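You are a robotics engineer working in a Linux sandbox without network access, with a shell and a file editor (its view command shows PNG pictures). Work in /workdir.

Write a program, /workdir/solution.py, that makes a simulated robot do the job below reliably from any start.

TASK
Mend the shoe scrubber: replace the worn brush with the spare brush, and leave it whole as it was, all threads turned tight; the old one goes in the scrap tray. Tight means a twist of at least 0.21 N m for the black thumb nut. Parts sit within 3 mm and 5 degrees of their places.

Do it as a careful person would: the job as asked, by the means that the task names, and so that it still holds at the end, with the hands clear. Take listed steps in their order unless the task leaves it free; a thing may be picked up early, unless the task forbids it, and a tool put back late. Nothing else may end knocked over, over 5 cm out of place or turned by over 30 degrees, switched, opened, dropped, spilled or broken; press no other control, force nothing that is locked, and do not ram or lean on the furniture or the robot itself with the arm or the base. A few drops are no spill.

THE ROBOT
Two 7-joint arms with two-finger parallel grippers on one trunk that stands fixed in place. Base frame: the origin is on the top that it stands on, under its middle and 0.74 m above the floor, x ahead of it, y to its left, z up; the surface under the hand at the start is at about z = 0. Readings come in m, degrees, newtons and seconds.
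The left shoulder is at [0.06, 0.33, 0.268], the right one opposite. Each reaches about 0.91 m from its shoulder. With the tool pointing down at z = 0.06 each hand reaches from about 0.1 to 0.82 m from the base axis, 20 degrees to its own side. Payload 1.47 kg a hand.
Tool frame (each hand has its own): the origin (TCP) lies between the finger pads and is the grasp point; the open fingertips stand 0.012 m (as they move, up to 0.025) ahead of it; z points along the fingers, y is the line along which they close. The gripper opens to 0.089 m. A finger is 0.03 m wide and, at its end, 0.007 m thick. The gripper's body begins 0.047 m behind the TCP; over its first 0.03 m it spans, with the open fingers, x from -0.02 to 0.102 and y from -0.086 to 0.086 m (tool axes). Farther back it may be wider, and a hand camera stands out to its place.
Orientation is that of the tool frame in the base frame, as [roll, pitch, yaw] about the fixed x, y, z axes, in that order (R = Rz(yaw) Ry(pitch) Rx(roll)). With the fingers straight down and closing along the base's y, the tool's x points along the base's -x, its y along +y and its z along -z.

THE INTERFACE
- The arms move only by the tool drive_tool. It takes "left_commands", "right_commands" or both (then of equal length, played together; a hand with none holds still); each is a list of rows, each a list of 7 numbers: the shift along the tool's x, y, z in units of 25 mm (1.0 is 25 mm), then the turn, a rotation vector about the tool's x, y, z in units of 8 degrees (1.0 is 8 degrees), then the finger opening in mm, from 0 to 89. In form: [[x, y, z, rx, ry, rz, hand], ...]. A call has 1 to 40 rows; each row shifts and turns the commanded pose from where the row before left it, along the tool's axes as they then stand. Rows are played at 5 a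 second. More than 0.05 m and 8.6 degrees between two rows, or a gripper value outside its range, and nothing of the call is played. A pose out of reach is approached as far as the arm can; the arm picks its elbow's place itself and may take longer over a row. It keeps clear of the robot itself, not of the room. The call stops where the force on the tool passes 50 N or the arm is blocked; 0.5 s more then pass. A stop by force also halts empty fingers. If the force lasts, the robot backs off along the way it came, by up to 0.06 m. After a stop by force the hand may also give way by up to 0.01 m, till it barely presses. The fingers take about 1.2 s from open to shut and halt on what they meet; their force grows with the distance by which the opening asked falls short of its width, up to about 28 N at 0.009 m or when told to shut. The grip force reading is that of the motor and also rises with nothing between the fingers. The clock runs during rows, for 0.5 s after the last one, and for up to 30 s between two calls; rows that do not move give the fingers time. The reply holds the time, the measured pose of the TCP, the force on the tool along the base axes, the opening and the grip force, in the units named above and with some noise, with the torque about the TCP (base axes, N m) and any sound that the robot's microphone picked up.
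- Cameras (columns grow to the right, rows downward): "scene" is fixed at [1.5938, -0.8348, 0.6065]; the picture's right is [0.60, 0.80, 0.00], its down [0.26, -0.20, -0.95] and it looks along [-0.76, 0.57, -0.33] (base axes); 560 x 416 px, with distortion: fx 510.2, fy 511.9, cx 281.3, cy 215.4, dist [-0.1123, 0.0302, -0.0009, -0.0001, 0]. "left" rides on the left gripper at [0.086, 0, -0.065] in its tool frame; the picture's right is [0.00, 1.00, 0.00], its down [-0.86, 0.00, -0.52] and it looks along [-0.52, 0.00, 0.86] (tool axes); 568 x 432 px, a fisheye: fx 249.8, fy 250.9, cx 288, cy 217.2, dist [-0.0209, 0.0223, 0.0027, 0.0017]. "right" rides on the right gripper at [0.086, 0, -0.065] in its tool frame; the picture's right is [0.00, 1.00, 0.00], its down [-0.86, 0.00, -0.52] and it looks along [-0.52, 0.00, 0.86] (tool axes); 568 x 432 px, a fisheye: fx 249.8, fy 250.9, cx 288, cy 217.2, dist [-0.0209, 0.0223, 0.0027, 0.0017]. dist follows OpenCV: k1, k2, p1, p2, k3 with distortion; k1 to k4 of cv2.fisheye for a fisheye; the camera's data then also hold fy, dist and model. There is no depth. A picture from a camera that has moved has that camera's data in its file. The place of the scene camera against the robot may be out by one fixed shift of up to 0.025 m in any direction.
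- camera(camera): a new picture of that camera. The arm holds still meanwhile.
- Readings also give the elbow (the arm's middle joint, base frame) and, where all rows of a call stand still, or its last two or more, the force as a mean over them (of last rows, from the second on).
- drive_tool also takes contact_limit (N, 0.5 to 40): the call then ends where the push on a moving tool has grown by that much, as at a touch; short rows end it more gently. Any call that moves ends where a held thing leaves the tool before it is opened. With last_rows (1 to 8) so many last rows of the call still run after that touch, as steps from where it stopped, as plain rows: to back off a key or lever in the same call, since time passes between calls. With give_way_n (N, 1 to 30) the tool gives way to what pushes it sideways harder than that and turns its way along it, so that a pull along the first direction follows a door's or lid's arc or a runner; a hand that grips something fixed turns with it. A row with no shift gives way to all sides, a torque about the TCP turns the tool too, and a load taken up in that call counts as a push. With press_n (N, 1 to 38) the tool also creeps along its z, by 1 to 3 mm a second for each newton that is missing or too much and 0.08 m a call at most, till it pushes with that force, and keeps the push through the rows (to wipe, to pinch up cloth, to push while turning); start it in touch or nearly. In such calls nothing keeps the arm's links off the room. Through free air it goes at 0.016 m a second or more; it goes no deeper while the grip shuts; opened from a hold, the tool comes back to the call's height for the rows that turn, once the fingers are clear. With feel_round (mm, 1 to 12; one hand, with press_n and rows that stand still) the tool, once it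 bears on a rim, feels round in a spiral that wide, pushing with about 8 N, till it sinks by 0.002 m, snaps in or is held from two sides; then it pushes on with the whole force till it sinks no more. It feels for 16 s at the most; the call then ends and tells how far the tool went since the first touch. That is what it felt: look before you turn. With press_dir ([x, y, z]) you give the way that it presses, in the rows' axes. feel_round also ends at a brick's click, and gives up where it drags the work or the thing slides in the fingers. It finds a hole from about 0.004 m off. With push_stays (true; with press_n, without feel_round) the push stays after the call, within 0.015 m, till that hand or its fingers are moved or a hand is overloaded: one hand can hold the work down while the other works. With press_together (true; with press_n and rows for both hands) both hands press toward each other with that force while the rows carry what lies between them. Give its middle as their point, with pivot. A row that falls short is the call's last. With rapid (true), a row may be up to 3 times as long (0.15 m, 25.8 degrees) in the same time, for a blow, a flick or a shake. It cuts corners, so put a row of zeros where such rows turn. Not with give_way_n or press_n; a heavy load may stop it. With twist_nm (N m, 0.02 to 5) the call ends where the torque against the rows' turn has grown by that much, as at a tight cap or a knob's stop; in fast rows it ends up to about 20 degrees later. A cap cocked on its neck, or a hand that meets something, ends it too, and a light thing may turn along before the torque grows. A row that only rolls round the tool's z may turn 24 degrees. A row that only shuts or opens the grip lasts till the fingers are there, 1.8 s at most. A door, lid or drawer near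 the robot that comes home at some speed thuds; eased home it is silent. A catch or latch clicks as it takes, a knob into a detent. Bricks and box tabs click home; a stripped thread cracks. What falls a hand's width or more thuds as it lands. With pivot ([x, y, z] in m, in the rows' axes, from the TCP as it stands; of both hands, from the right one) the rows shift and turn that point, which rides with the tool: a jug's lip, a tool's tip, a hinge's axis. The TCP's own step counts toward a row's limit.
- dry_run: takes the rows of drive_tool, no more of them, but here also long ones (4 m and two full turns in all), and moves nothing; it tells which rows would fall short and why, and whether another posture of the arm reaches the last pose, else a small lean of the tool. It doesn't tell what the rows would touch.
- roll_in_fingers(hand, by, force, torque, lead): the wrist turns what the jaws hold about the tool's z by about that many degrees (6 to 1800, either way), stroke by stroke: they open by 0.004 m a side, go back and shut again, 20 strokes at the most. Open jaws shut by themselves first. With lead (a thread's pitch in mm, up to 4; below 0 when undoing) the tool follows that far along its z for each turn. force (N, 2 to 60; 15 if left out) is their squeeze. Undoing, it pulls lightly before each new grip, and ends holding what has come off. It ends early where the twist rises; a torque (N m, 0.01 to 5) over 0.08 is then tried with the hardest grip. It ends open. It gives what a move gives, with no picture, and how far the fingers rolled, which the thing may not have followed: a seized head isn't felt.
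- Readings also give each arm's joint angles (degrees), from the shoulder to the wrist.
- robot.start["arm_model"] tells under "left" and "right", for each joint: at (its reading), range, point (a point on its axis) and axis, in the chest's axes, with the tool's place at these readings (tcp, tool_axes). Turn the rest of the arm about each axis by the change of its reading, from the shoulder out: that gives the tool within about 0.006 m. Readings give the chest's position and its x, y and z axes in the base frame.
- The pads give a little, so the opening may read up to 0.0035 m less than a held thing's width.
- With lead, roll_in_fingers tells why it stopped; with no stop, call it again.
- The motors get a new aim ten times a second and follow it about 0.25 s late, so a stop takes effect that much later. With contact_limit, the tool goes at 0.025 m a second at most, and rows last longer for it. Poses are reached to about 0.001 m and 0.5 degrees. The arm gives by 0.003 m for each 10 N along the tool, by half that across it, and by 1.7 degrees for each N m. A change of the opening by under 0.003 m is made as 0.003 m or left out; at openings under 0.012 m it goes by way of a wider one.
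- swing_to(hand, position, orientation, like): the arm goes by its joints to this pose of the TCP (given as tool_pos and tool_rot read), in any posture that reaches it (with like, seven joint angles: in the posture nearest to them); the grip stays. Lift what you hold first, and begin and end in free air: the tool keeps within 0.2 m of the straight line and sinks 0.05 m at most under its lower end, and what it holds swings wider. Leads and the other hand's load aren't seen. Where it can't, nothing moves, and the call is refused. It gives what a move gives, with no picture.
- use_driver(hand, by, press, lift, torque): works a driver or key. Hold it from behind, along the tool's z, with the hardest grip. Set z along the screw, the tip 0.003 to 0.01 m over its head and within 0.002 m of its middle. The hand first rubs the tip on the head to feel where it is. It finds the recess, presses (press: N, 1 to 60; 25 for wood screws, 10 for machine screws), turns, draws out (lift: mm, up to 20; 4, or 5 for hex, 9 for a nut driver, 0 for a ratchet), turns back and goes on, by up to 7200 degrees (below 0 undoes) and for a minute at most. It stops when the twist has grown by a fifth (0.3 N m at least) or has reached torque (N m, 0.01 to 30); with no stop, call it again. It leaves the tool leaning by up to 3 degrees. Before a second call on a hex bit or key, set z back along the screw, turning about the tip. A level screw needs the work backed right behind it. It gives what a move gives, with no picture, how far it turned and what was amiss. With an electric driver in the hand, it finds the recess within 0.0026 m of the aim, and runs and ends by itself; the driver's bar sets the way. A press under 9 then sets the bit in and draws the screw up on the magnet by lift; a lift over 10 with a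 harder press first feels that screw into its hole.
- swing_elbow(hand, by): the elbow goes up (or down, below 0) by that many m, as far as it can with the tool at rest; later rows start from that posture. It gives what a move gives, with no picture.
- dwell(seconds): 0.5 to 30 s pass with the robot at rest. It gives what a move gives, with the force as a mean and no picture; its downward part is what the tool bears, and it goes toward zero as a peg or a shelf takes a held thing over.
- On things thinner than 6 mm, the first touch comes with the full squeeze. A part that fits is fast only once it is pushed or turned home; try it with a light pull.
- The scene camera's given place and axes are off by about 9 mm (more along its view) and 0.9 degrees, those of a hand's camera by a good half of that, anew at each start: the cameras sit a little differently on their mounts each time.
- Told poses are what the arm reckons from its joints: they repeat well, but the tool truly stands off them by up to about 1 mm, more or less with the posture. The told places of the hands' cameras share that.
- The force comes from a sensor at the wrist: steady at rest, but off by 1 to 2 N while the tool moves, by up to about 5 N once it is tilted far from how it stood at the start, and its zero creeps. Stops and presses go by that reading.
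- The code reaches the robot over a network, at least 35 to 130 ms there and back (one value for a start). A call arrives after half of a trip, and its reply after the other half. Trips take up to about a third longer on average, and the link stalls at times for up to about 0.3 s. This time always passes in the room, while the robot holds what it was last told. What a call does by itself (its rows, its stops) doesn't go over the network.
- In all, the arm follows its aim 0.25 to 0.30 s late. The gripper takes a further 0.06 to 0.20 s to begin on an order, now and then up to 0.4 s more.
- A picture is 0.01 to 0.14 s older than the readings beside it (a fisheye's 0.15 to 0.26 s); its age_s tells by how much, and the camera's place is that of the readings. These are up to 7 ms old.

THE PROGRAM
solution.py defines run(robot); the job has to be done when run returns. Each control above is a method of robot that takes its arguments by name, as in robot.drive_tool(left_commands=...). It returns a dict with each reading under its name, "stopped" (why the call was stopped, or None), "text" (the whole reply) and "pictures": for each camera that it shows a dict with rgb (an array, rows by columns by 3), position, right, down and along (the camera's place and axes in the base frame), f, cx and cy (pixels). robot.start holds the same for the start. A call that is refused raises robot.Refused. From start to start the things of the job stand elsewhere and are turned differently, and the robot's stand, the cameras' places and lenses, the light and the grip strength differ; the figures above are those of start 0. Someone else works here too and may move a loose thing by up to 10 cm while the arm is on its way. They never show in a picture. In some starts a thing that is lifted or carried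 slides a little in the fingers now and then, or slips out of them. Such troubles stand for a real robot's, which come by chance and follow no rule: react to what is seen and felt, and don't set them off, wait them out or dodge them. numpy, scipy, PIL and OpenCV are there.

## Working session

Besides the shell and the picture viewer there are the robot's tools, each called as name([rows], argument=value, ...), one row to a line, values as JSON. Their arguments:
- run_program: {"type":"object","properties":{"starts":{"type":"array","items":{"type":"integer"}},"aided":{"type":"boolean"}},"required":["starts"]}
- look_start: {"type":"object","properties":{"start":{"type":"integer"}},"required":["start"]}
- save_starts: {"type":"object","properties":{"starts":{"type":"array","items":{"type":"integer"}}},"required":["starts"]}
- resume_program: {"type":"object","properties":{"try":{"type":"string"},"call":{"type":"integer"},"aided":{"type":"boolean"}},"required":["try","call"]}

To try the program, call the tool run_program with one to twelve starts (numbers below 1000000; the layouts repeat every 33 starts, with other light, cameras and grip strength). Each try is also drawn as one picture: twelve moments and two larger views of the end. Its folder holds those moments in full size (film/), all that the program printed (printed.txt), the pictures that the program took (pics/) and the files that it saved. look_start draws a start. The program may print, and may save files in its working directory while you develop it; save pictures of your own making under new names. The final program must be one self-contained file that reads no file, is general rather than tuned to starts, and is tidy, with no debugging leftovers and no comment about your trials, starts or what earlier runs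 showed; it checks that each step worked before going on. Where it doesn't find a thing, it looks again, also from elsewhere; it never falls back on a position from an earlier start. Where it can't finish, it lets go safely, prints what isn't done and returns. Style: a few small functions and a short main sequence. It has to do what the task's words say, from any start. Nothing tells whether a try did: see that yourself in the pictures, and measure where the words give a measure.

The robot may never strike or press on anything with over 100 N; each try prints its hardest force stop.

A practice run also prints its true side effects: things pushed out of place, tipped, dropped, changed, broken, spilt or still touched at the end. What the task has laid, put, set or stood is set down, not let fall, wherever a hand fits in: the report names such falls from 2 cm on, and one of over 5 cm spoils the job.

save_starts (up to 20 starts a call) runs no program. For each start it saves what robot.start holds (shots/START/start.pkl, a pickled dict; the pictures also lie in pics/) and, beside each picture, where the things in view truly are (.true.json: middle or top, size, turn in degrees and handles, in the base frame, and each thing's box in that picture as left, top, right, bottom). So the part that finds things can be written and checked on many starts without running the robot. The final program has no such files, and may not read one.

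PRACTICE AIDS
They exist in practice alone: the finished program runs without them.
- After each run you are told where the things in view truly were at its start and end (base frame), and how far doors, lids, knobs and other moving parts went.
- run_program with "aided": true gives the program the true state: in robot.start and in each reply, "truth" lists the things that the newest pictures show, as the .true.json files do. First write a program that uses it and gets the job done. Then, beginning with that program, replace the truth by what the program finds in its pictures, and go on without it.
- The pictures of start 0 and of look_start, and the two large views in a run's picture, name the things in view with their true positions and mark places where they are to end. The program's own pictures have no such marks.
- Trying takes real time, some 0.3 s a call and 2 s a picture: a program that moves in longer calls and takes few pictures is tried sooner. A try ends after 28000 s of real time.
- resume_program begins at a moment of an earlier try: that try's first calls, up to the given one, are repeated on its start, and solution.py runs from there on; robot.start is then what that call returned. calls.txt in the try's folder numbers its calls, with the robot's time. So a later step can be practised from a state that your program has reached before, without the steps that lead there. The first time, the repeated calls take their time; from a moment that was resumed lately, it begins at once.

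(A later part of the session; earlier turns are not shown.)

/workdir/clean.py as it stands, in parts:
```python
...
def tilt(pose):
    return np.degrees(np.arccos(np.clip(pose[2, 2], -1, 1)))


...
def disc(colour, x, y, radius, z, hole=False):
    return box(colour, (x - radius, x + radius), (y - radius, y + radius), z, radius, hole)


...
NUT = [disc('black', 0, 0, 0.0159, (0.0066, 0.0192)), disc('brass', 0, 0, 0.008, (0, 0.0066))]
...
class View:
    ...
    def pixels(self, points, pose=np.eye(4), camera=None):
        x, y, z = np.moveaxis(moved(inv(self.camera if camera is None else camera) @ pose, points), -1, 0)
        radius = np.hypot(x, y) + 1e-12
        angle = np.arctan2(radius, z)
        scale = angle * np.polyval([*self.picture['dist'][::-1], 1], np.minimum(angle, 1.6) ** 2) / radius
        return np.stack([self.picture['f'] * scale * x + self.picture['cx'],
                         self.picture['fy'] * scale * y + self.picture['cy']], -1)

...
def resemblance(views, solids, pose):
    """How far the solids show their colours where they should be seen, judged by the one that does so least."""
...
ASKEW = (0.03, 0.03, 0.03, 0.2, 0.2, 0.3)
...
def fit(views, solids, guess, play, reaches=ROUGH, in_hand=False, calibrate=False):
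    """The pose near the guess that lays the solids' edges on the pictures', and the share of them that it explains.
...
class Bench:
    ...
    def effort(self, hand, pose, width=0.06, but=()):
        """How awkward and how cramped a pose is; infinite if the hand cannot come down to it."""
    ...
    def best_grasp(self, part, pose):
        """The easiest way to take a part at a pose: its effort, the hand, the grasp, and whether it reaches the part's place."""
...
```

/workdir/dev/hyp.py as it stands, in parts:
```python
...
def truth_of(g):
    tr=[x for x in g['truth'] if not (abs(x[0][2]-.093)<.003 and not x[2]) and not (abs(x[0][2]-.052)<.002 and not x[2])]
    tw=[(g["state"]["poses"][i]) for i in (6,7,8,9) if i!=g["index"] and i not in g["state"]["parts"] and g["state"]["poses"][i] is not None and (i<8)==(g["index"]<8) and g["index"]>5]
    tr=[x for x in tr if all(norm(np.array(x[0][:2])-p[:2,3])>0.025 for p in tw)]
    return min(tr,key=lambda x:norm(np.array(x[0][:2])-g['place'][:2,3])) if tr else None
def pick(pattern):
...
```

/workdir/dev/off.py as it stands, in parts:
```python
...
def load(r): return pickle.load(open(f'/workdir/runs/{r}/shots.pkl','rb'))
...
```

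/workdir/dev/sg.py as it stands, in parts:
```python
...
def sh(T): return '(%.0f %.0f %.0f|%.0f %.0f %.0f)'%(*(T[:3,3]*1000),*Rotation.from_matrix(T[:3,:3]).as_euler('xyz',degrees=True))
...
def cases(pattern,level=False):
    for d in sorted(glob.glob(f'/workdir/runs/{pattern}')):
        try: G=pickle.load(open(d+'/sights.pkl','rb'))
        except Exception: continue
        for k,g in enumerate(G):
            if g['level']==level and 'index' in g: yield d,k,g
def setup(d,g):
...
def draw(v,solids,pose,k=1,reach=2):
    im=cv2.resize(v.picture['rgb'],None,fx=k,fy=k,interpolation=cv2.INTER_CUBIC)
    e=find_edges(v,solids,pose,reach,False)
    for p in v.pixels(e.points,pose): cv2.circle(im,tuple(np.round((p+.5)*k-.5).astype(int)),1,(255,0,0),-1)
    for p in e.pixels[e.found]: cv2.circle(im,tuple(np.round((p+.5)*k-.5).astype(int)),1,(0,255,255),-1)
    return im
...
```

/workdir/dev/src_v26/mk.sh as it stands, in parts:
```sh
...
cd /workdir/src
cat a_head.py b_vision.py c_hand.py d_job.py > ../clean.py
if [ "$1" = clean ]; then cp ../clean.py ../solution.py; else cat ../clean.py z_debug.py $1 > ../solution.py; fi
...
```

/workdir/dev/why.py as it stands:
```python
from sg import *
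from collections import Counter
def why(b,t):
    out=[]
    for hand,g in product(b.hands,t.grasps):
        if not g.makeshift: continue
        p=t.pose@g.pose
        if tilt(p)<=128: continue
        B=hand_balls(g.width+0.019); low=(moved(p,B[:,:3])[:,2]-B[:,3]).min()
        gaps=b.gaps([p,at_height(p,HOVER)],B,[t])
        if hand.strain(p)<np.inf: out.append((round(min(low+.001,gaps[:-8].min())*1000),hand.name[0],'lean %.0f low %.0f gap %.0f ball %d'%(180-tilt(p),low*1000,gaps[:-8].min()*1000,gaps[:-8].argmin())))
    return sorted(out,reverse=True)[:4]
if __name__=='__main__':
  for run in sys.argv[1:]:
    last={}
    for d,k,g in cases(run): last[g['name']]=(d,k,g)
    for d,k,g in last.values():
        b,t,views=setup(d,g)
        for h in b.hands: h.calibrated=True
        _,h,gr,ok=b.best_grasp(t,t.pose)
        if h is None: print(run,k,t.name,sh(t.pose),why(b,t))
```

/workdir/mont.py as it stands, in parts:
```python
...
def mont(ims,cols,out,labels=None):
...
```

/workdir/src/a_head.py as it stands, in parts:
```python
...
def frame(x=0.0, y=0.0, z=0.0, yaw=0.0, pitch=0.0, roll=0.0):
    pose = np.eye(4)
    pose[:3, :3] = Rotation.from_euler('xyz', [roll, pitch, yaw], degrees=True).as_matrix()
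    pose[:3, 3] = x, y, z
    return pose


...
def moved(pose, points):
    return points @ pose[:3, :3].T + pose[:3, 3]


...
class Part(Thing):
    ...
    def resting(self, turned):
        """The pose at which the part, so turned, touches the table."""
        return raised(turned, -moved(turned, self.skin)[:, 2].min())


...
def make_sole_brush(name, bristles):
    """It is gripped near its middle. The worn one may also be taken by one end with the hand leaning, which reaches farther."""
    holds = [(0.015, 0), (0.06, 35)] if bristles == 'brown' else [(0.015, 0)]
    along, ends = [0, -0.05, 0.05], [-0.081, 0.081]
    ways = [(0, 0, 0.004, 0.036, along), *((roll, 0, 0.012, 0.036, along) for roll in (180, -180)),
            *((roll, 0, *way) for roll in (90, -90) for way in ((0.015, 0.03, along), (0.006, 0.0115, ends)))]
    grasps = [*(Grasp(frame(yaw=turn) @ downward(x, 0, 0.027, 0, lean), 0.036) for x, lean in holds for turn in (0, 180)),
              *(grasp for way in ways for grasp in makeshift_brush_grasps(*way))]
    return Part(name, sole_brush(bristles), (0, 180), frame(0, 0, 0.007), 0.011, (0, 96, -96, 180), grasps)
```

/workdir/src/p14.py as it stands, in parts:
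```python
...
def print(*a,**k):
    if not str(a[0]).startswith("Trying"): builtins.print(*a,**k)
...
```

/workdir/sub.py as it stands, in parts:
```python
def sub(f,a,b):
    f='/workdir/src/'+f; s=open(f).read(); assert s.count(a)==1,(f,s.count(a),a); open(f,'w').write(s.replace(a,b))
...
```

```bash
cd /workdir; cat mont.py; cat dev/at.py; cat dev/sg.py; tail -12 runs/028_start1/log.txt | cut -c1-160; cd dev; python3 why.py 028_start1 028_start12 028_start27
```

```text
import sys, pickle, cv2, numpy as np
from PIL import Image
def mont(ims,cols,out,labels=None):
    h,w=ims[0].shape[:2]
    rows=(len(ims)+cols-1)//cols
    M=np.zeros((rows*h,cols*w,3),np.uint8)
    for i,im in enumerate(ims):
        im=np.ascontiguousarray(cv2.resize(im,(w,h)))
        cv2.putText(im,str(labels[i] if labels else i),(4,16),0,0.55,(255,0,255),2)
        M[i//cols*h:(i//cols+1)*h,i%cols*w:(i%cols+1)*w]=im
    Image.fromarray(M).save(out)
if __name__=='__main__':
    S=pickle.load(open(sys.argv[1]+'/shots.pkl','rb'))
    idx=eval(sys.argv[2]) if len(sys.argv)>2 else range(len(S))
    cols=int(sys.argv[3]) if len(sys.argv)>3 else 3
    k=float(sys.argv[4]) if len(sys.argv)>4 else 1
    box=eval(sys.argv[5]) if len(sys.argv)>5 else (0,0,568,432)
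    mont([cv2.resize(S[i]['pic']['rgb'][box[1]:box[3],box[0]:box[2]],None,fx=k,fy=k,interpolation=cv2.INTER_CUBIC) for i in idx],cols,'v/a.png',[f"{i} {S[i]['tag']}" for i in idx])
"""crops round a world point in all shots: python3 at.py RUN x y first last [R]"""
from sg import *
d='/workdir/runs/'+sys.argv[1]; S=pickle.load(open(d+'/shots.pkl','rb'))
r=Rb(); first={n:next(s for s in S if s['cam']==n) for n in('left','right')}
r.start={**first['left']['state'],'pictures':{n:first[n]['pic'] for n in first}}
b=Bench(r); ims=[]; labs=[]; P=np.array([[float(sys.argv[2]),float(sys.argv[3]),.012]]); size=float(sys.argv[6]) if len(sys.argv)>6 else .05
for k in range(int(sys.argv[4]),min(int(sys.argv[5])+1,len(S))):
    s=S[k]; h=[h for h in b.hands if h.name==s['cam']][0]; h.readings=s['state']; h.mount=s['mount']; h.load=None
    v=View(h,s['pic']); c=v.pixels(P)[0]
    if not(0<c[0]<567 and 0<c[1]<431) or sample(v.past_fingers,c[None,None])[0,0]<.5: continue
    R=max(14,int(250*size/norm(v.camera[:3,3]-P[0])))
    ims.append(cv2.resize(cv2.getRectSubPix(v.picture['rgb'],(2*R,2*R),tuple(map(float,c))),(150,150),interpolation=cv2.INTER_CUBIC)); labs.append('%d t%.0f'%(k,s['state']['clock']))
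mont(ims,8,'/workdir/v/a.png',labs)
"""offline replay of any-stance sightings"""
import sys,pickle,time,glob; sys.path.insert(0,'/workdir')
from mont import mont
exec(''.join(open(f'/workdir/src/{f}.py').read() for f in('a_head','b_vision','c_hand','d_job')))
def sh(T): return '(%.0f %.0f %.0f|%.0f %.0f %.0f)'%(*(T[:3,3]*1000),*Rotation.from_matrix(T[:3,:3]).as_euler('xyz',degrees=True))
def _all(b): return [b.stand,b.leaflet,b.scrubber,b.tray,b.worn,b.spare,*b.nuts,*b.side_brushes]
CEN={'thumb nut':(0,0,.0105),'side brush':(0,-.019,.031),'worn brush':(0,0,.016),'spare brush':(0,0,.016)}
_c={}
class Rb: pass
def cases(pattern,level=False):
    for d in sorted(glob.glob(f'/workdir/runs/{pattern}')):
        try: G=pickle.load(open(d+'/sights.pkl','rb'))
        except Exception: continue
        for k,g in enumerate(G):
            if g['level']==level and 'index' in g: yield d,k,g
def setup(d,g):
    if d not in _c: _c.clear(); _c[d]=pickle.load(open(d+'/shots.pkl','rb'))
    S=_c[d]; r=Rb(); first={n:next(s for s in S if s['cam']==n) for n in('left','right')}
    r.start={**first['left']['state'],'pictures':{n:first[n]['pic'] for n in first}}
    b=Bench(r); A=_all(b)
    for t,p in zip(A,g['state']['poses']): t.pose=p
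    b.scrubber.parts=[A[i] for i in g['state']['parts']]
    views=[]
    for s in S[g['last']-g['n']:g['last']]:
        h=[h for h in b.hands if h.name==s['cam']][0]; h.readings=s['state']; h.mount=s['mount']
        views.append(View(h,s['pic']))
    t=A[g['index']]; t.level=g['level']
    return b,t,views
def err(t,g):
    c=moved(t.pose,np.array(CEN[t.name],float))
    if not g['truth']: return (np.nan,np.nan)
    tr=min(g['truth'],key=lambda x:norm(np.array(x[0])-c))
    return norm(np.array(tr[0])-c)*1000,tilt(t.pose)-(tr[2] or 0)
def draw(v,solids,pose,k=1,reach=2):
    im=cv2.resize(v.picture['rgb'],None,fx=k,fy=k,interpolation=cv2.INTER_CUBIC)
    e=find_edges(v,solids,pose,reach,False)
    for p in v.pixels(e.points,pose): cv2.circle(im,tuple(np.round((p+.5)*k-.5).astype(int)),1,(255,0,0),-1)
    for p in e.pixels[e.found]: cv2.circle(im,tuple(np.round((p+.5)*k-.5).astype(int)),1,(0,255,255),-1)
    return im
if __name__=='__main__':
    for d,k,g in cases(sys.argv[1]):
        if len(sys.argv)>2 and sys.argv[2] not in g['name']: continue
        b,t,views=setup(d,g); t0=time.time()
        ok=b.sight(views,t,g['place'],g['radius']); e=err(t,g)
        near=min((norm(np.array(x[0][:2])-g['place'][:2,3]) for x in g['truth']),default=9)
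        bad=(ok and (e[0]>6 or abs(e[1])>8)) or (not ok and near<g['radius'])
        print(d.split('/')[-1],k,g['name'],'r%.1f'%g['radius'],'d%.2f'%near,ok,sh(t.pose) if ok else '','err %.0f mm %.0f deg'%e if ok else '','%.0fs'%(time.time()-t0),'BAD' if bad else '',flush=True)
  #230 t466 look 40 look_round
  #231 t468 l cruise<fly<look_round n7 [318.8, 134.2, 189.5] [179.9, -0.3, 72.8] F [0.3, -0.3, 0.2] Tz 0.01 w 0.0201 q [-28, -50, 56, 146, 41, 73, 75] 
  #232 t468 look 41 look_round
   sight spare brush True (320.0 132.5 15.1|-21.7 0.8 -92.2) [([0.325, 0.132, 0.03], -92.0, 24)]
!! approach Trouble('no hand can get at the spare brush')
FAILED no hand can get at the spare brush
>> withdraw []
  #233 t473 l grip<withdraw<_run n1 [318.8, 134.2, 189.4] [179.9, -0.3, 72.7] F [-0.2, -0.2, 0.2] Tz 0.01 w 0.0796 q [-28, -50, 56, 146, 41, 73, 74] 
  #234 t476 l rise<go_home<withdraw n9 [318.9, 135.0, 360.1] [179.9, -0.3, 72.7] F [0.0, -0.3, -0.1] Tz 0.01 w 0.0796 q [-30, -47, 41, 121, 28, 97, 78] 
  #235 t479 l swing [144.9, 649.7, 359.7] [179.9, 0.0, 74.8] q [-72, -28, -2, 122, -1, 86, 1] None
  #236 t480 r grip<withdraw<_run n1 [145.7, -650.1, 359.6] [-180.0, 0.0, -74.8] F [0.5, -0.7, 0.0] Tz 0.01 w 0.0799 q [-72, -28, -2, 122, -1, 86, 1] 
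  #237 t480 r swing [145.7, -650.1, 359.7] [-180.0, 0.0, -74.8] q [-72, -28, -2, 122, -1, 86, 1] None
028_start1 14 spare brush (320 132 15|-22 1 -92) [(-2, 'r', 'lean 37 low 5 gap -2 ball 5'), (-2, 'r', 'lean 37 low 5 gap -2 ball 4'), (-2, 'l', 'lean 37 low 5 gap -2 ball 5'), (-2, 'l', 'lean 37 low 5 gap -2 ball 4')]
028_start12 14 spare brush (194 94 16|26 -0 -88) [(-3, 'r', 'lean 38 low 5 gap -3 ball 5'), (-3, 'r', 'lean 38 low 5 gap -3 ball 4'), (-10, 'r', 'lean 38 low 5 gap -10 ball 5'), (-10, 'l', 'lean 38 low 5 gap -10 ball 5')]
028_start27 60 thumb nut (118 -284 3|20 -6 -176) []
```

```bash
cd /workdir; python3 mont.py runs/028_start1 "[39,40,41]" 3 1.6 "(140,80,430,340)"
```

```text
(no output)
```

View /workdir/v/a.png

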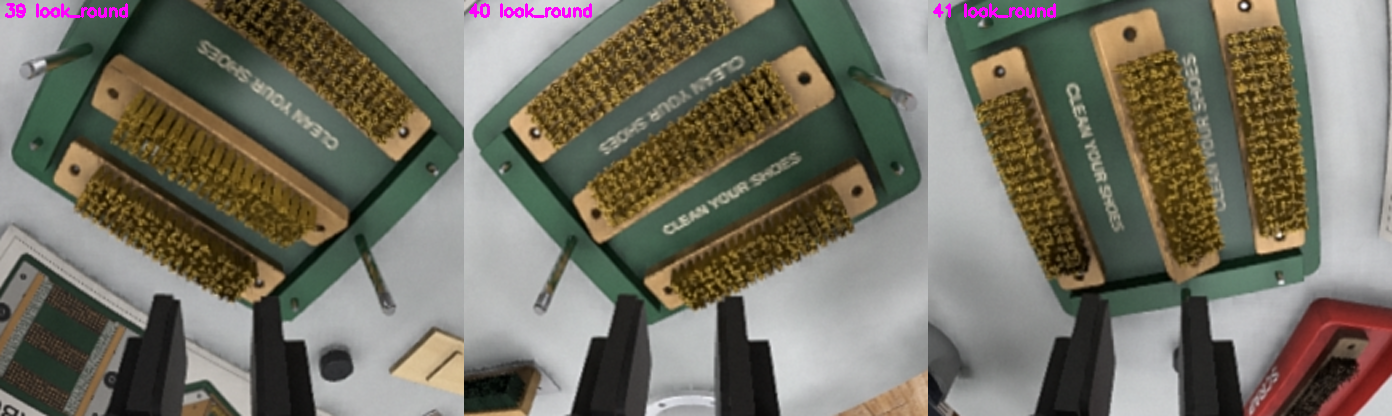

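```bash
cd /workdir/src; PYTHONPATH=.. python3 - <<'E'
from sub import *
sub('a_head.py',"""            *((roll, 0, *way) for roll in (90, -90) for way in ((0.015, 0.03, along), (0.006, 0.0115, ends)))]
""","""            *((roll, 0, *way) for roll in (90, -90) for way in ((0.015, 0.03, along), (0.006, 0.0115, ends))),
            *((roll, -0.00018 * roll, 0.00011 * abs(roll), 0.042, along) for roll in (25, -25, 50, -50))]
""")
E
cd ../dev; cat > mc2.py <<'E'
from sg import *
d,k,g=[c for c in cases('028_start1')][-1]
b,t,views=setup(d,g)
for h in b.hands: h.calibrated=True
P=b.scrubber.pose
for roll in (0,12,25,38,50,65,80,96,115,180):
    row=''
    for y in np.arange(-.05,.051,.005):
        st=t.resting(frame(roll=roll)); sk=moved(st,t.skin); c=(sk[:,1].min()+sk[:,1].max())/2
        if abs(y)+(sk[:,1].max()-c)>.059: row+=' '; continue
        pose=P@frame(0,y-c,.007)@st
        e,h,gr,ok=b.best_grasp(t,pose)
        row+='X' if h is None else ('r' if not gr.makeshift else 'e' if abs(gr.pose[0,3])>.075 else 'm')
    print('%4d'%roll,row)
E
python3 mc2.py; python3 why.py 028_start1 028_start12
```

```text
   0   rrrrrrrrrrrrrrrrr  
  12    mmmmmmXrrrrrrrr   
  25    mmmmmmmmmmmmmmm   
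  38    mmmmmmmmmmmmmmm   
  50    mmmmmmmmmmmmmmm   
  65    mmmmmmmmmmmmmmm   
  80   mmmmmmmmmmmmmeeee  
  96   emmmmmmmmmmmmeeee  
 115    emmmmmmmmmmmmmm   
 180   mmmmmmmmmmmmmmmmm  
```

```bash
cd /workdir/dev; cat >> mc2.py <<'E'
from why import why
st=t.resting(frame(roll=12)); sk=moved(st,t.skin); c=(sk[:,1].min()+sk[:,1].max())/2
for y in (-.01,-.005,0):
    t.pose=P@frame(0,y-c,.007)@st
    print(y,why(b,t)); 
    print([(h.name[0],sh(g.pose),g.makeshift,round(b.effort(h,t.pose@g.pose,g.width+.019,but=[t]),1)) for h,g in product(b.hands,t.grasps) if b.effort(h,t.pose@g.pose,g.width+.019,but=[t])<np.inf][:6])
E
python3 mc2.py | tail -6 | cut -c1-700
```

```text
-0.01 [(3, 'r', 'lean 13 low 5 gap 3 ball 5'), (3, 'r', 'lean 13 low 5 gap 3 ball 4'), (3, 'l', 'lean 13 low 5 gap 3 ball 5'), (3, 'l', 'lean 13 low 5 gap 3 ball 4')]
[('l', '(-38 6 25|-152 -27 166)', True, np.float64(29.7)), ('l', '(-50 5 24|155 0 -0)', True, np.float64(31.6)), ('l', '(-39 6 25|152 27 -14)', True, np.float64(30.6)), ('l', '(50 5 24|-155 0 -180)', True, np.float64(31.0)), ('l', '(39 6 25|-152 27 -166)', True, np.float64(29.9)), ('l', '(38 6 25|152 -27 14)', True, np.float64(30.6))]
-0.005 [(-1, 'r', 'lean 13 low 5 gap -1 ball 5'), (-1, 'r', 'lean 13 low 5 gap -1 ball 4'), (-1, 'r', 'lean 12 low 8 gap -1 ball 5'), (-1, 'r', 'lean 12 low 8 gap -1 ball 5')]
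[]
0 [(0, 'r', 'lean 12 low 8 gap 0 ball 5'), (0, 'r', 'lean 12 low 8 gap 0 ball 5'), (0, 'r', 'lean 12 low 8 gap 0 ball 5'), (0, 'r', 'lean 12 low 8 gap 0 ball 4')]
[('l', '(15 0 27|180 0 180)', False, np.float64(17.3)), ('l', '(-15 0 27|180 0 -0)', False, np.float64(18.1)), ('l', '(-0 0 27|180 0 180)', True, np.float64(22.0)), ('l', '(0 -0 27|180 0 -0)', True, np.float64(22.9)), ('l', '(-50 0 27|180 0 180)', True, np.float64(17.1)), ('l', '(-50 -0 27|180 0 -0)', True, np.float64(18.1))]
```

```bash
cd /workdir; for r in $(ls runs | cut -d_ -f1 | sort -u); do n=$(ls -d runs/${r}_* | wc -l); d=$(cat runs/${r}_*/log.txt 2>/dev/null | grep -c "^DROP"); s=$(grep -h "!!.*slipped" runs/${r}_*/log.txt 2>/dev/null | sed -E "s/.*the (.*) slipped.*/\1/" | sort | uniq -c | tr '\n' ' '); echo "$r n=$n drops=$d $s"; done
```

```text
003 n=1 drops=0 
004 n=1 drops=0 
005 n=1 drops=0 
006 n=1 drops=0 
007 n=1 drops=0 
008 n=4 drops=0 
009 n=1 drops=0 
010 n=10 drops=0 
011 n=2 drops=0 
012 n=2 drops=0 
013 n=4 drops=0 
014 n=8 drops=0       1 worn brush 
015 n=10 drops=0       1 thumb nut 
016 n=4 drops=5       8 side brush       2 thumb nut       1 worn brush 
017 n=3 drops=14 
018 n=6 drops=0       1 side brush 
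019 n=1 drops=0 
020 n=1 drops=0 
021 n=3 drops=18 
022 n=1 drops=0 
023 n=4 drops=33       1 side brush       1 spare brush       1 thumb nut 
024 n=4 drops=12       4 side brush       1 spare brush       6 thumb nut       2 worn brush 
025 n=6 drops=0       2 side brush 
026 n=10 drops=0       5 side brush       1 spare brush 
027 n=6 drops=0 
028 n=5 drops=25       2 side brush 
```

```bash
cd /workdir; for s in 20 9 27; do echo == $s; ./ev 028_start$s "DROP nut" 30 170; done
```

```text
== 20
DROP nut (188 -73 190|-174 0 61) on scrubber at (104 -1 0|0 0 88)
   sight False (186 -72 0|0 0 0) [([0.359, 0.111, 0.011], 37.0, 0), ([0.14, -0.083, 0.036], -139.0, 180)]
   sight False (186 -72 0|0 0 0) [([0.359, 0.111, 0.011], 37.0, 0), ([0.14, -0.083, 0.036], -139.0, 180)]
   sight False (186 -72 0|0 0 0) [([0.359, 0.111, 0.011], 37.0, 0), ([0.14, -0.083, 0.036], -139.0, 180)]
   sight True (142 -83 38|108 -1 17) [([0.359, 0.111, 0.011], 37.0, 0), ([0.14, -0.083, 0.036], -139.0, 180)]
   sight False (142 -83 38|108 -1 17) [([0.359, 0.111, 0.011], 37.0, 0), ([0.14, -0.083, 0.036], -139.0, 180)]
   sight False (142 -83 38|108 -1 17) [([0.359, 0.111, 0.011], 37.0, 0), ([0.14, -0.083, 0.036], -139.0, 180)]
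   sight False (142 -83 38|108 -1 17) [([0.359, 0.111, 0.011], 37.0, 0), ([0.14, -0.083, 0.036], -139.0, 180)]
   sight False (142 -83 38|108 -1 17) [([0.359, 0.111, 0.011], 37.0, 0), ([0.14, -0.083, 0.036], -139.0, 180)]
   sight True (140 -79 35|120 1 3) [([0.359, 0.111, 0.011], 37.0, 0), ([0.14, -0.083, 0.036], -139.0, 180)]
   sight False (140 -79 35|120 1 3) [([0.359, 0.111, 0.011], 37.0, 0), ([0.14, -0.083, 0.036], -139.0, 180)]
!! approach Trouble('the cannot be found')
FAILED the cannot be found
== 9
DROP nut (332 105 189|175 -1 -36) on scrubber at (108 -8 0|0 0 -53)
   sight True (432 98 0|0 1 0) [([0.433, 0.097, 0.011], 68.0, 0), ([0.299, -0.209, 0.011], -100.0, 0)]
   sight True (433 97 0|0 0 -0) [([0.433, 0.097, 0.011], 68.0, 0), ([0.299, -0.209, 0.011], -100.0, 0)]
   sight True (435 96 0|0 0 -0) [([0.433, 0.097, 0.011], 68.0, 0), ([0.299, -0.209, 0.011], -100.0, 0)]
   grasp right (0 0 28|180 0 150) regular
   sight True (399 160 0|0 0 -75) [([0.399, 0.161, 0.011], -7.0, 0), ([0.299, -0.209, 0.011], -100.0, 0)]
RECOVERED
   sight True (400 161 0|0 0 -75) [([0.399, 0.161, 0.011], -7.0, 0), ([0.299, -0.209, 0.011], -100.0, 0)]
   grasp left (0 0 28|180 0 120) regular
DROP nut (360 115 189|176 -2 -36) on scrubber at (133 -25 0|0 0 -53)
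   sight True (462 263 6|44 16 -141) [([0.456, 0.267, 0.013], -110.0, 47), ([0.299, -0.209, 0.011], -100.0, 0)]
   sight True (462 264 5|47 -0 -124) [([0.456, 0.267, 0.013], -110.0, 47), ([0.299, -0.209, 0.011], -100.0, 0)]
   grasp left (0 1 35|-180 -30 -90) tipped (0 0 0|0 0 -90)
   sight True (501 389 -0|0 -0 90) [([0.501, 0.389, 0.011], 112.0, 0), ([0.299, -0.209, 0.011], -100.0, 0)]
RECOVERED
   sight True (501 389 0|0 0 90) [([0.501, 0.389, 0.011], 112.0, 0), ([0.299, -0.209, 0.011], -100.0, 0)]
   grasp left (0 0 28|180 0 -60) regular
DROP nut (320 72 189|179 0 -6) on scrubber at (77 -17 0|0 0 -53)
   sight False (320 72 0|0 0 0) [([0.303, 0.006, 0.02], -101.0, 32), ([0.299, -0.209, 0.011], -100.0, 0)]
   sight False (320 72 0|0 0 0) [([0.303, 0.006, 0.02], -101.0, 32), ([0.299, -0.209, 0.011], -100.0, 0)]
   sight False (320 72 0|0 0 0) [([0.303, 0.006, 0.02], -101.0, 32), ([0.299, -0.209, 0.011], -100.0, 0)]
   sight False (320 72 0|0 0 0) [([0.303, 0.006, 0.02], -101.0, 32), ([0.299, -0.209, 0.011], -100.0, 0)]
   sight False (320 72 0|0 0 0) [([0.303, 0.006, 0.02], -101.0, 32), ([0.299, -0.209, 0.011], -100.0, 0)]
   sight False (320 72 0|0 0 0) [([0.303, 0.006, 0.02], -101.0, 32), ([0.299, -0.209, 0.011], -100.0, 0)]
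   sight False (320 72 0|0 0 0) [([0.303, 0.006, 0.02], -101.0, 32), ([0.299, -0.209, 0.011], -100.0, 0)]
   sight False (320 72 0|0 0 0) [([0.303, 0.006, 0.02], -101.0, 32), ([0.299, -0.209, 0.011], -100.0, 0)]
!! approach Trouble('the cannot be found')
FAILED the cannot be found
== 27
DROP nut (284 -83 190|-179 1 57) on scrubber at (106 -3 0|0 0 62)
   sight True (114 -278 4|29 10 66) [([0.39, 0.121, 0.011], 90.0, 0), ([0.119, -0.278, 0.013], 81.0, 26)]
   sight True (118 -283 3|19 -6 -175) [([0.39, 0.121, 0.011], 90.0, 0), ([0.119, -0.277, 0.013], 80.0, 22)]
!! approach Trouble('no hand can get at the thumb nut')
FAILED no hand can get at the thumb nut
```

```bash
cd /workdir/dev; grep -n "look " ../runs/028_start9/log.txt | tail -25 | head -2; grep -n "look " ../runs/028_start20/log.txt | tail -31 | head -2; n=$(grep -c "look [0-9]" ../runs/028_start9/log.txt); python3 at.py 028_start9 0.303 0.006 $((n-24)) $n 0.045; cp ../v/a.png ../v/b.png; n=$(grep -c "look [0-9]" ../runs/028_start20/log.txt); python3 at.py 028_start20 0.14 -0.083 $((n-30)) $n 0.06
```

```text
1006:  #717 t1426 look 146 locate
1020:  #726 t1437 look 147 look_round
951:  #694 t1585 look 149 locate
965:  #703 t1596 look 150 look_round
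```

View /workdir/v/b.png

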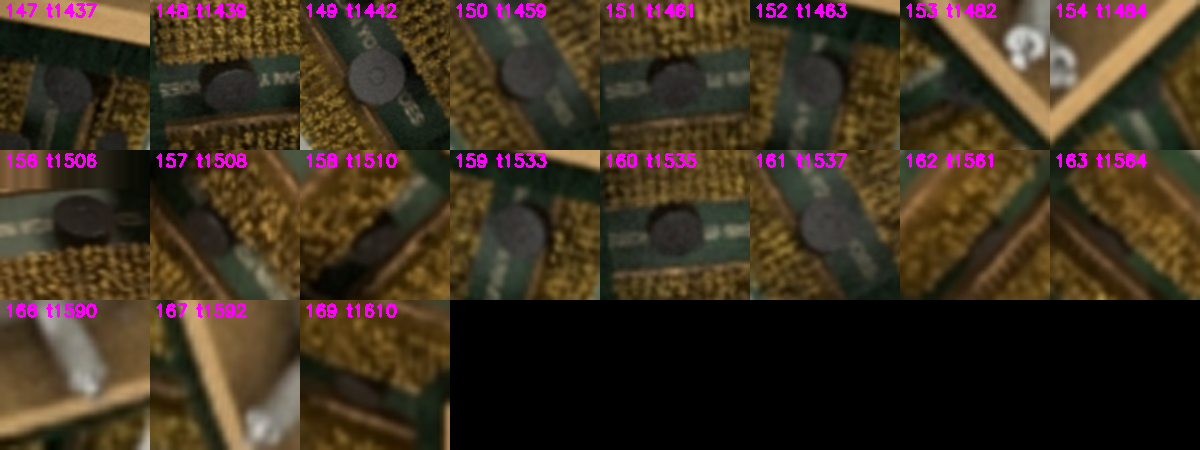

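View /workdir/v/a.png

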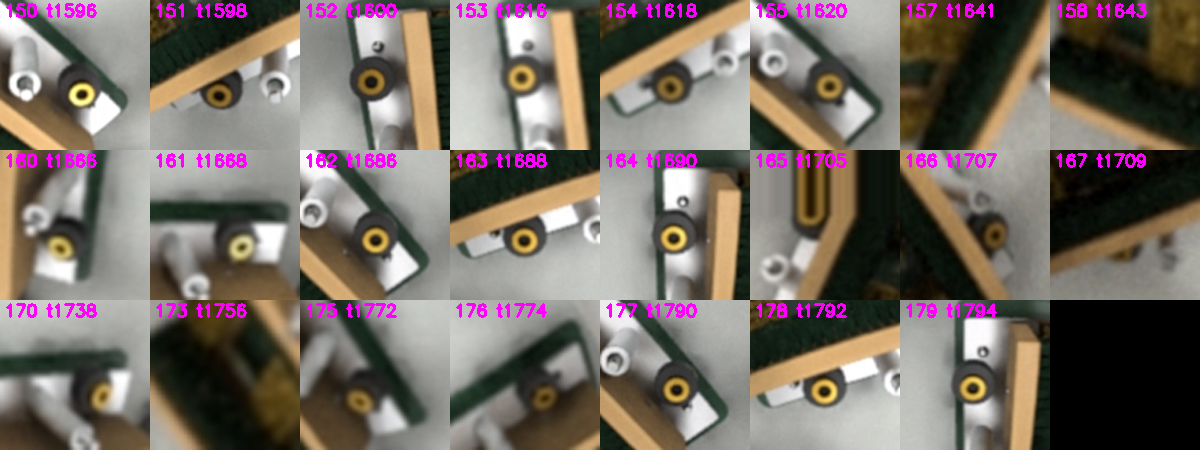

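```bash
cd /workdir/dev; cat w4.py; python3 w4.py 028_start20 150 152 0.14 -0.083 2>&1 | tail -12 | cut -c1-170; python3 w4.py 028_start9 147 149 0.303 0.006 2>&1 | tail -12 | cut -c1-170
```

```text
"""python3 w4.py RUN firstshot lastshot x y : best hypotheses near the true place"""
from sg import *
from hyp import parts
d='/workdir/runs/'+sys.argv[1]; G=pickle.load(open(d+'/sights.pkl','rb')); x,y=map(float,sys.argv[4:6]); ims=[]
for k,g in enumerate(G):
    if g['level'] or not int(sys.argv[2])<g['last']<=int(sys.argv[3])+1 or norm(g['place'][:2,3]-[x,y])>g['radius']: continue
    b,t,views=setup(d,g); near=frame(*g['place'][:2,3]); H=[]; [v.explain(o) for v in views for o in b.things([t])]
    for h in np.arange(0.003,0.05,0.015):
      for si,st in enumerate(t.stances):
        st=raised(st,h); raw=search(views,colour_marks(placed(t.solids,st)),t.turns,near,g['radius']); rank=0
        for s,p in raw[:12]:
            vac=b.vacant(t,p@st); rank+=vac
            if norm(moved(p@st,np.array(CEN[t.name]))[:2]-[x,y])<.035:
                f,share=fit(views,t.solids,p@st,ASKEW); res=resemblance(views,t.solids,f); ft=b.footing(t,f)
                H.append((share+res-30*ft,'h%.0f st%d rank %d vac %d %.2f %s->%s share %.2f res %.2f foot %.1f vac %d'%(h*1000,si,rank,vac,s,sh(p@st),sh(f),share,res,1000*ft,b.vacant(t,f)),f))
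    H.sort(key=lambda h:-h[0]); print(k,'last',g['last'],g['ok'])
    for h in H[:2]: print('   ',h[1])
    if H:
        for v in views:
            c=v.pixels(np.array([[x,y,.02]]))[0]; ims.append(cv2.getRectSubPix(draw(v,t.solids,H[0][2],2),(400,400),tuple(map(float,2*c))))
if ims: mont(ims[:3],3,'/workdir/v/a.png')
55 last 153 False
    h18 st3 rank 0 vac 0 0.66 (141 -83 37|180 0 0)->(139 -84 43|-176 0 5) share 0.56 res 0.46 foot 0.1 vac 1
    h3 st3 rank 0 vac 0 0.53 (141 -83 22|180 0 0)->(139 -84 44|-176 1 5) share 0.56 res 0.45 foot 0.2 vac 1
56 last 150 False
    h3 st1 rank 1 vac 1 0.43 (301 22 10|47 0 0)->(297 18 23|34 -6 1) share 0.41 res 0.95 foot 1.5 vac 1
    h33 st1 rank 1 vac 1 0.18 (291 22 40|47 0 0)->(297 19 24|35 -6 1) share 0.41 res 0.95 foot 1.4 vac 1
```

```bash
cd /workdir/dev; cat > w5.py <<'E'
from sg import *
d='/workdir/runs/028_start20'; G=pickle.load(open(d+'/sights.pkl','rb')); g=G[55]
b,t,views=setup(d,g)
f,share=fit(views,t.solids,frame(.139,-.084,.043,roll=180),ASKEW)
print(sh(f),share,[resemblance(views,[s],f) for s in t.solids])
ims=[]
for v in views:
    c=v.pixels(np.array([[.14,-.083,.036]]))[0]
    ims.append(cv2.getRectSubPix(draw(v,t.solids,f,4),(300,300),tuple(map(float,4*c))))
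for col in('black','brass'):
  for v in views:
    c=v.pixels(np.array([[.14,-.083,.036]]))[0]
    ims.append(cv2.resize(cv2.getRectSubPix(np.dstack([(v.colours[col]*255).astype(np.uint8)]*3),(75,75),tuple(map(float,c))),(300,300)))
mont(ims[:6],6,'/workdir/v/a.png')
E
python3 w5.py
```

```text
(140 -84 44|-176 1 4) 0.5555555555555556 [np.float32(0.14660396), np.float32(0.8679322)]
```

View /workdir/v/a.png

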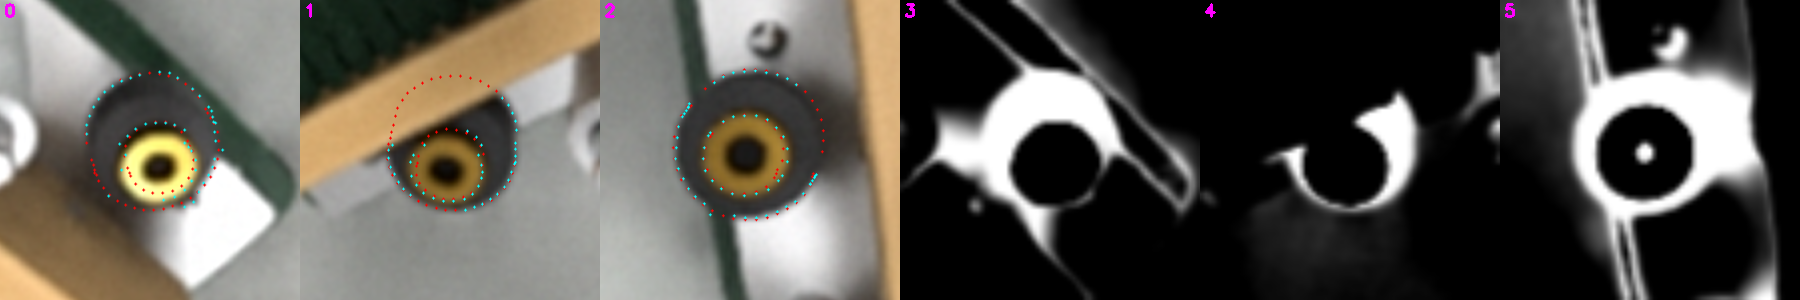

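```bash
cd /workdir/dev; cat sg6.py; ls *.txt 2>/dev/null | head -20; ls ../runs | cut -d_ -f1 | sort -u | while read r; do echo -n "$r:$(ls ../runs/${r}_*/sights.pkl 2>/dev/null | wc -l) "; done
```

```text
from hyp import *
def work2(c):
    d,k,g=c; b,t,views=setup(d,g); tr=truth_of(g); t0=time.time(); t.pose=frame(*g['place'][:2,3])
    ok=b.sight(views,t,g['place'],g['radius']); inside=bool(tr and norm(np.array(tr[0][:2])-g['place'][:2,3])<g['radius'])
    e=(norm(np.array(tr[0])-moved(t.pose,np.array(CEN[t.name])))*1000,tilt(t.pose)-(tr[2] or 0)) if tr else (999,0)
    bad=(ok and (e[0]>7 or abs(e[1])>12)) or (not ok and inside)
    return bad and '%s %d %s r%.1f %s %s err %.0f %.0f'%(d.split('/')[-1],k,g['name'],g['radius'],tr,ok and sh(t.pose),*e),time.time()-t0
if __name__=='__main__':
    L=[c for c in pick(sys.argv[1]) if c[2]["truth"] and (len(sys.argv)<3 or sys.argv[2] in c[2]["name"])]; T=[]
    with mp.Pool(2) as P:
        for r,t in P.imap(work2,L):
            T.append(t)
            if r: print(r,flush=True)
    print('done',len(T),np.round(np.percentile(T,[50,90,100])))
003:0 004:0 005:0 006:0 007:0 008:0 009:0 010:0 011:0 012:0 013:0 014:0 015:0 016:4 017:3 018:6 019:0 020:0 021:3 022:0 023:4 024:4 025:6 026:10 027:6 028:5 
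```

```bash
cd /workdir/dev; cp -r ../src src_v28; cat hyp.py | head -30; (time python3 sg6.py "*" nut > nut_base.txt) 2>&1 | grep real; cut -c1-150 nut_base.txt
```

```text
"""dump rated hypotheses for a set of fallen sightings"""
from sg import *
from collections import Counter
import multiprocessing as mp
cv2.setNumThreads(1)
def truth_of(g):
    tr=[x for x in g['truth'] if not (abs(x[0][2]-.093)<.003 and not x[2]) and not (abs(x[0][2]-.052)<.002 and not x[2])]
    tw=[(g["state"]["poses"][i]) for i in (6,7,8,9) if i!=g["index"] and i not in g["state"]["parts"] and g["state"]["poses"][i] is not None and (i<8)==(g["index"]<8) and g["index"]>5]
    tr=[x for x in tr if all(norm(np.array(x[0][:2])-p[:2,3])>0.025 for p in tw)]
    return min(tr,key=lambda x:norm(np.array(x[0][:2])-g['place'][:2,3])) if tr else None
def pick(pattern):
    C=Counter(); out=[]
    for d,k,g in cases(pattern):
        t=truth_of(g); inside=t and norm(np.array(t[0][:2])-g['place'][:2,3])<g['radius']
        if t and t[0][2]>0.12: continue
        key=(d,g['name'],(t[2],round(t[0][2],2)) if inside else None,g['radius']>0.25)
        C[key]+=1
        if C[key]<=(2 if not inside or 'spare' not in g['name'] else 1): out.append((d,k,g))
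    return out
def parts(views,solids,pose):
    out={}
    for solid in (s for s in solids if s.colour in views[0].colours):
        shown,seen,points=0,0,core(solid)
        for view in views:
            covered=hidden(points,(inv(pose)@view.camera)[:3,3],[s for s in solids if s is not solid])
            pixels=view.pixels(points,pose)[None]; w=sample(view.past_load,pixels)[0]*~covered
            shown+=sample(view.colours[solid.colour],pixels)[0]@w; seen+=w.sum()
        out[solid.colour]=(float(shown),float(seen))
    return out
def work(c):
real	6m23.526s
017_start9 30 thumb nut r0.3 ([0.263, 0.142, 0.04], -38.0, 91) False err 240 -91
021_start11 21 thumb nut r0.2 ([0.411, -0.078, 0.015], 90.0, 90) False err 133 -90
021_start13 21 thumb nut r0.2 ([0.478, -0.009, 0.015], -150.0, 90) (474 -2 12|78 -3 32) err 2 -12
023_start15 15 thumb nut r0.2 ([0.239, 0.279, 0.011], -73.0, 0) (240 276 -0|18 -4 -143) err 2 18
023_start15 23 thumb nut r0.2 ([0.59, 0.464, 0.013], 155.0, 47) (589 462 -0|2 -3 -0) err 4 -44
023_start16 17 thumb nut r0.2 ([0.349, 0.202, 0.015], -23.0, 92) (347 195 13|78 -5 160) err 3 -14
024_start19 4 thumb nut r0.2 ([0.25, -0.024, 0.036], 157.0, 180) False err 26 -180
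024_start19 8 thumb nut r0.3 ([0.25, -0.024, 0.036], 157.0, 180) False err 226 -180
024_start19 10 thumb nut r0.3 ([0.25, -0.024, 0.036], 157.0, 180) (263 -31 15|-3 -5 0) err 17 -174
024_start20 5 thumb nut r0.3 ([0.584, 0.379, 0.015], -43.0, 90) False err 225 -90
028_start20 55 thumb nut r0.2 ([0.14, -0.083, 0.036], -139.0, 180) False err 54 -180
028_start20 56 thumb nut r0.3 ([0.14, -0.083, 0.036], -139.0, 180) False err 54 -180
028_start20 58 thumb nut r0.3 ([0.14, -0.083, 0.036], -139.0, 180) False err 260 -180
028_start20 59 thumb nut r0.1 ([0.14, -0.083, 0.036], -139.0, 180) False err 26 -180
028_start9 56 thumb nut r0.2 ([0.303, 0.006, 0.02], -101.0, 32) False err 69 -32
028_start9 57 thumb nut r0.3 ([0.303, 0.006, 0.02], -101.0, 32) False err 69 -32
028_start9 59 thumb nut r0.3 ([0.303, 0.006, 0.02], -101.0, 32) False err 233 -32
done 113 [ 2. 15. 19.]
```

```bash
cd /workdir/dev; cat > w6.py <<'E'
from hyp import *
R=(.008,.0085,.009,.0095,.01,.0105)
for d,k,g in pick('*'):
    if 'nut' not in g['name'] or not g['ok'] or g['radius']>.25 or not g['truth']: continue
    tr=truth_of(g)
    if not tr or (tr[2] or 0)<80: continue
    b,t,views=setup(d,g); out=[]
    for r in R:
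        S=[NUT[0],disc('brass',0,0,r,(0,.0066))]
        f,share=fit(views,S,g['pose'],ASKEW); out.append('%.2f/%3.0f'%(share,tilt(f)))
    print(d[-11:],k,tr[2],*out)
E
python3 w6.py
```

```text
/016_start2 3 180 0.81/178 0.83/179 0.77/179 0.78/178 0.73/175 0.65/172
/016_start2 4 180 0.84/178 0.85/180 0.84/180 0.83/179 0.76/175 0.68/171
017_start10 5 90 0.96/ 88 0.98/ 88 0.97/ 88 0.93/ 88 0.87/ 88 0.82/ 88
017_start10 6 90 0.94/ 88 0.95/ 88 0.93/ 88 0.90/ 88 0.83/ 88 0.81/ 88
/017_start7 10 90 0.89/ 91 0.94/ 91 0.92/ 90 0.91/ 90 0.85/ 89 0.79/ 89
/017_start7 11 90 0.95/ 90 0.95/ 89 0.97/ 89 0.91/ 89 0.84/ 89 0.76/ 89
/017_start9 11 180 0.88/179 0.91/179 0.91/180 0.88/179 0.81/176 0.71/174
/017_start9 12 180 0.83/177 0.84/179 0.85/180 0.85/179 0.77/177 0.72/174
/017_start9 21 90 0.96/ 89 0.97/ 88 0.97/ 88 0.97/ 88 0.87/ 88 0.82/ 88
/017_start9 22 90 0.97/ 89 0.98/ 88 0.98/ 88 0.97/ 88 0.87/ 88 0.80/ 88
/017_start9 25 91 0.59/ 92 0.61/ 92 0.58/ 91 0.57/ 92 0.51/ 92 0.47/ 92
/017_start9 26 91 0.75/ 92 0.72/ 92 0.69/ 92 0.60/ 93 0.58/ 93 0.54/ 93
/017_start9 27 91 0.74/ 92 0.74/ 91 0.71/ 91 0.63/ 92 0.59/ 91 0.56/ 93
021_start11 23 90 0.53/ 41 0.50/ 41 0.50/ 41 0.50/ 41 0.50/ 41 0.50/ 41
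021_start11 32 90 0.60/ 88 0.58/ 87 0.58/ 87 0.62/ 88 0.64/ 92 0.69/ 96
021_start12 7 90 0.87/ 88 0.87/ 88 0.86/ 88 0.83/ 88 0.78/ 88 0.77/ 88
021_start12 8 90 0.77/ 88 0.77/ 88 0.80/ 88 0.76/ 88 0.77/ 88 0.73/ 88
021_start13 21 90 0.64/ 86 0.65/ 86 0.67/ 85 0.82/ 84 0.79/ 85 0.77/ 85
021_start13 22 90 0.97/ 91 0.93/ 88 0.94/ 88 0.93/ 88 0.85/ 88 0.79/ 88
021_start13 23 90 0.94/ 89 0.95/ 89 0.96/ 89 0.93/ 89 0.85/ 88 0.77/ 88
023_start13 18 90 0.80/ 90 0.79/ 89 0.83/ 89 0.80/ 88 0.81/ 86 0.78/ 86
023_start13 19 90 0.88/ 89 0.88/ 89 0.90/ 88 0.90/ 88 0.81/ 88 0.76/ 88
023_start13 27 180 0.82/178 0.82/178 0.82/177 0.89/175 0.89/173 0.83/170
023_start13 28 180 0.86/176 0.86/179 0.87/180 0.83/179 0.76/177 0.70/174
023_start14 13 180 0.85/175 0.84/178 0.85/178 0.85/177 0.81/174 0.81/171
023_start14 14 180 0.92/177 0.95/180 0.95/179 0.93/178 0.80/175 0.78/172
023_start15 20 180 0.66/179 0.70/178 0.73/177 0.75/175 0.72/173 0.69/172
023_start15 21 180 0.93/176 0.91/178 0.93/180 0.93/180 0.88/178 0.76/173
023_start16 17 92 0.81/ 80 0.80/ 80 0.80/ 80 0.78/ 79 0.77/ 79 0.73/ 79
023_start16 18 92 0.87/ 91 0.89/ 91 0.91/ 91 0.88/ 91 0.86/ 91 0.80/ 91
024_start17 39 90 0.94/ 91 0.89/ 90 0.80/ 88 0.70/ 85 0.78/ 80 0.76/ 79
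024_start18 1 180 0.86/178 0.92/179 0.93/180 0.93/179 0.82/176 0.72/174
024_start18 2 90 0.97/ 88 0.96/ 88 0.95/ 88 0.94/ 87 0.89/ 87 0.83/ 87
024_start18 3 90 0.97/ 87 0.98/ 87 0.97/ 87 0.96/ 87 0.92/ 87 0.85/ 87
024_start19 3 180 0.63/174 0.60/177 0.60/178 0.51/179 0.50/174 0.56/172
024_start20 10 90 0.88/ 89 0.88/ 89 0.88/ 89 0.88/ 89 0.89/ 89 0.83/ 89
```

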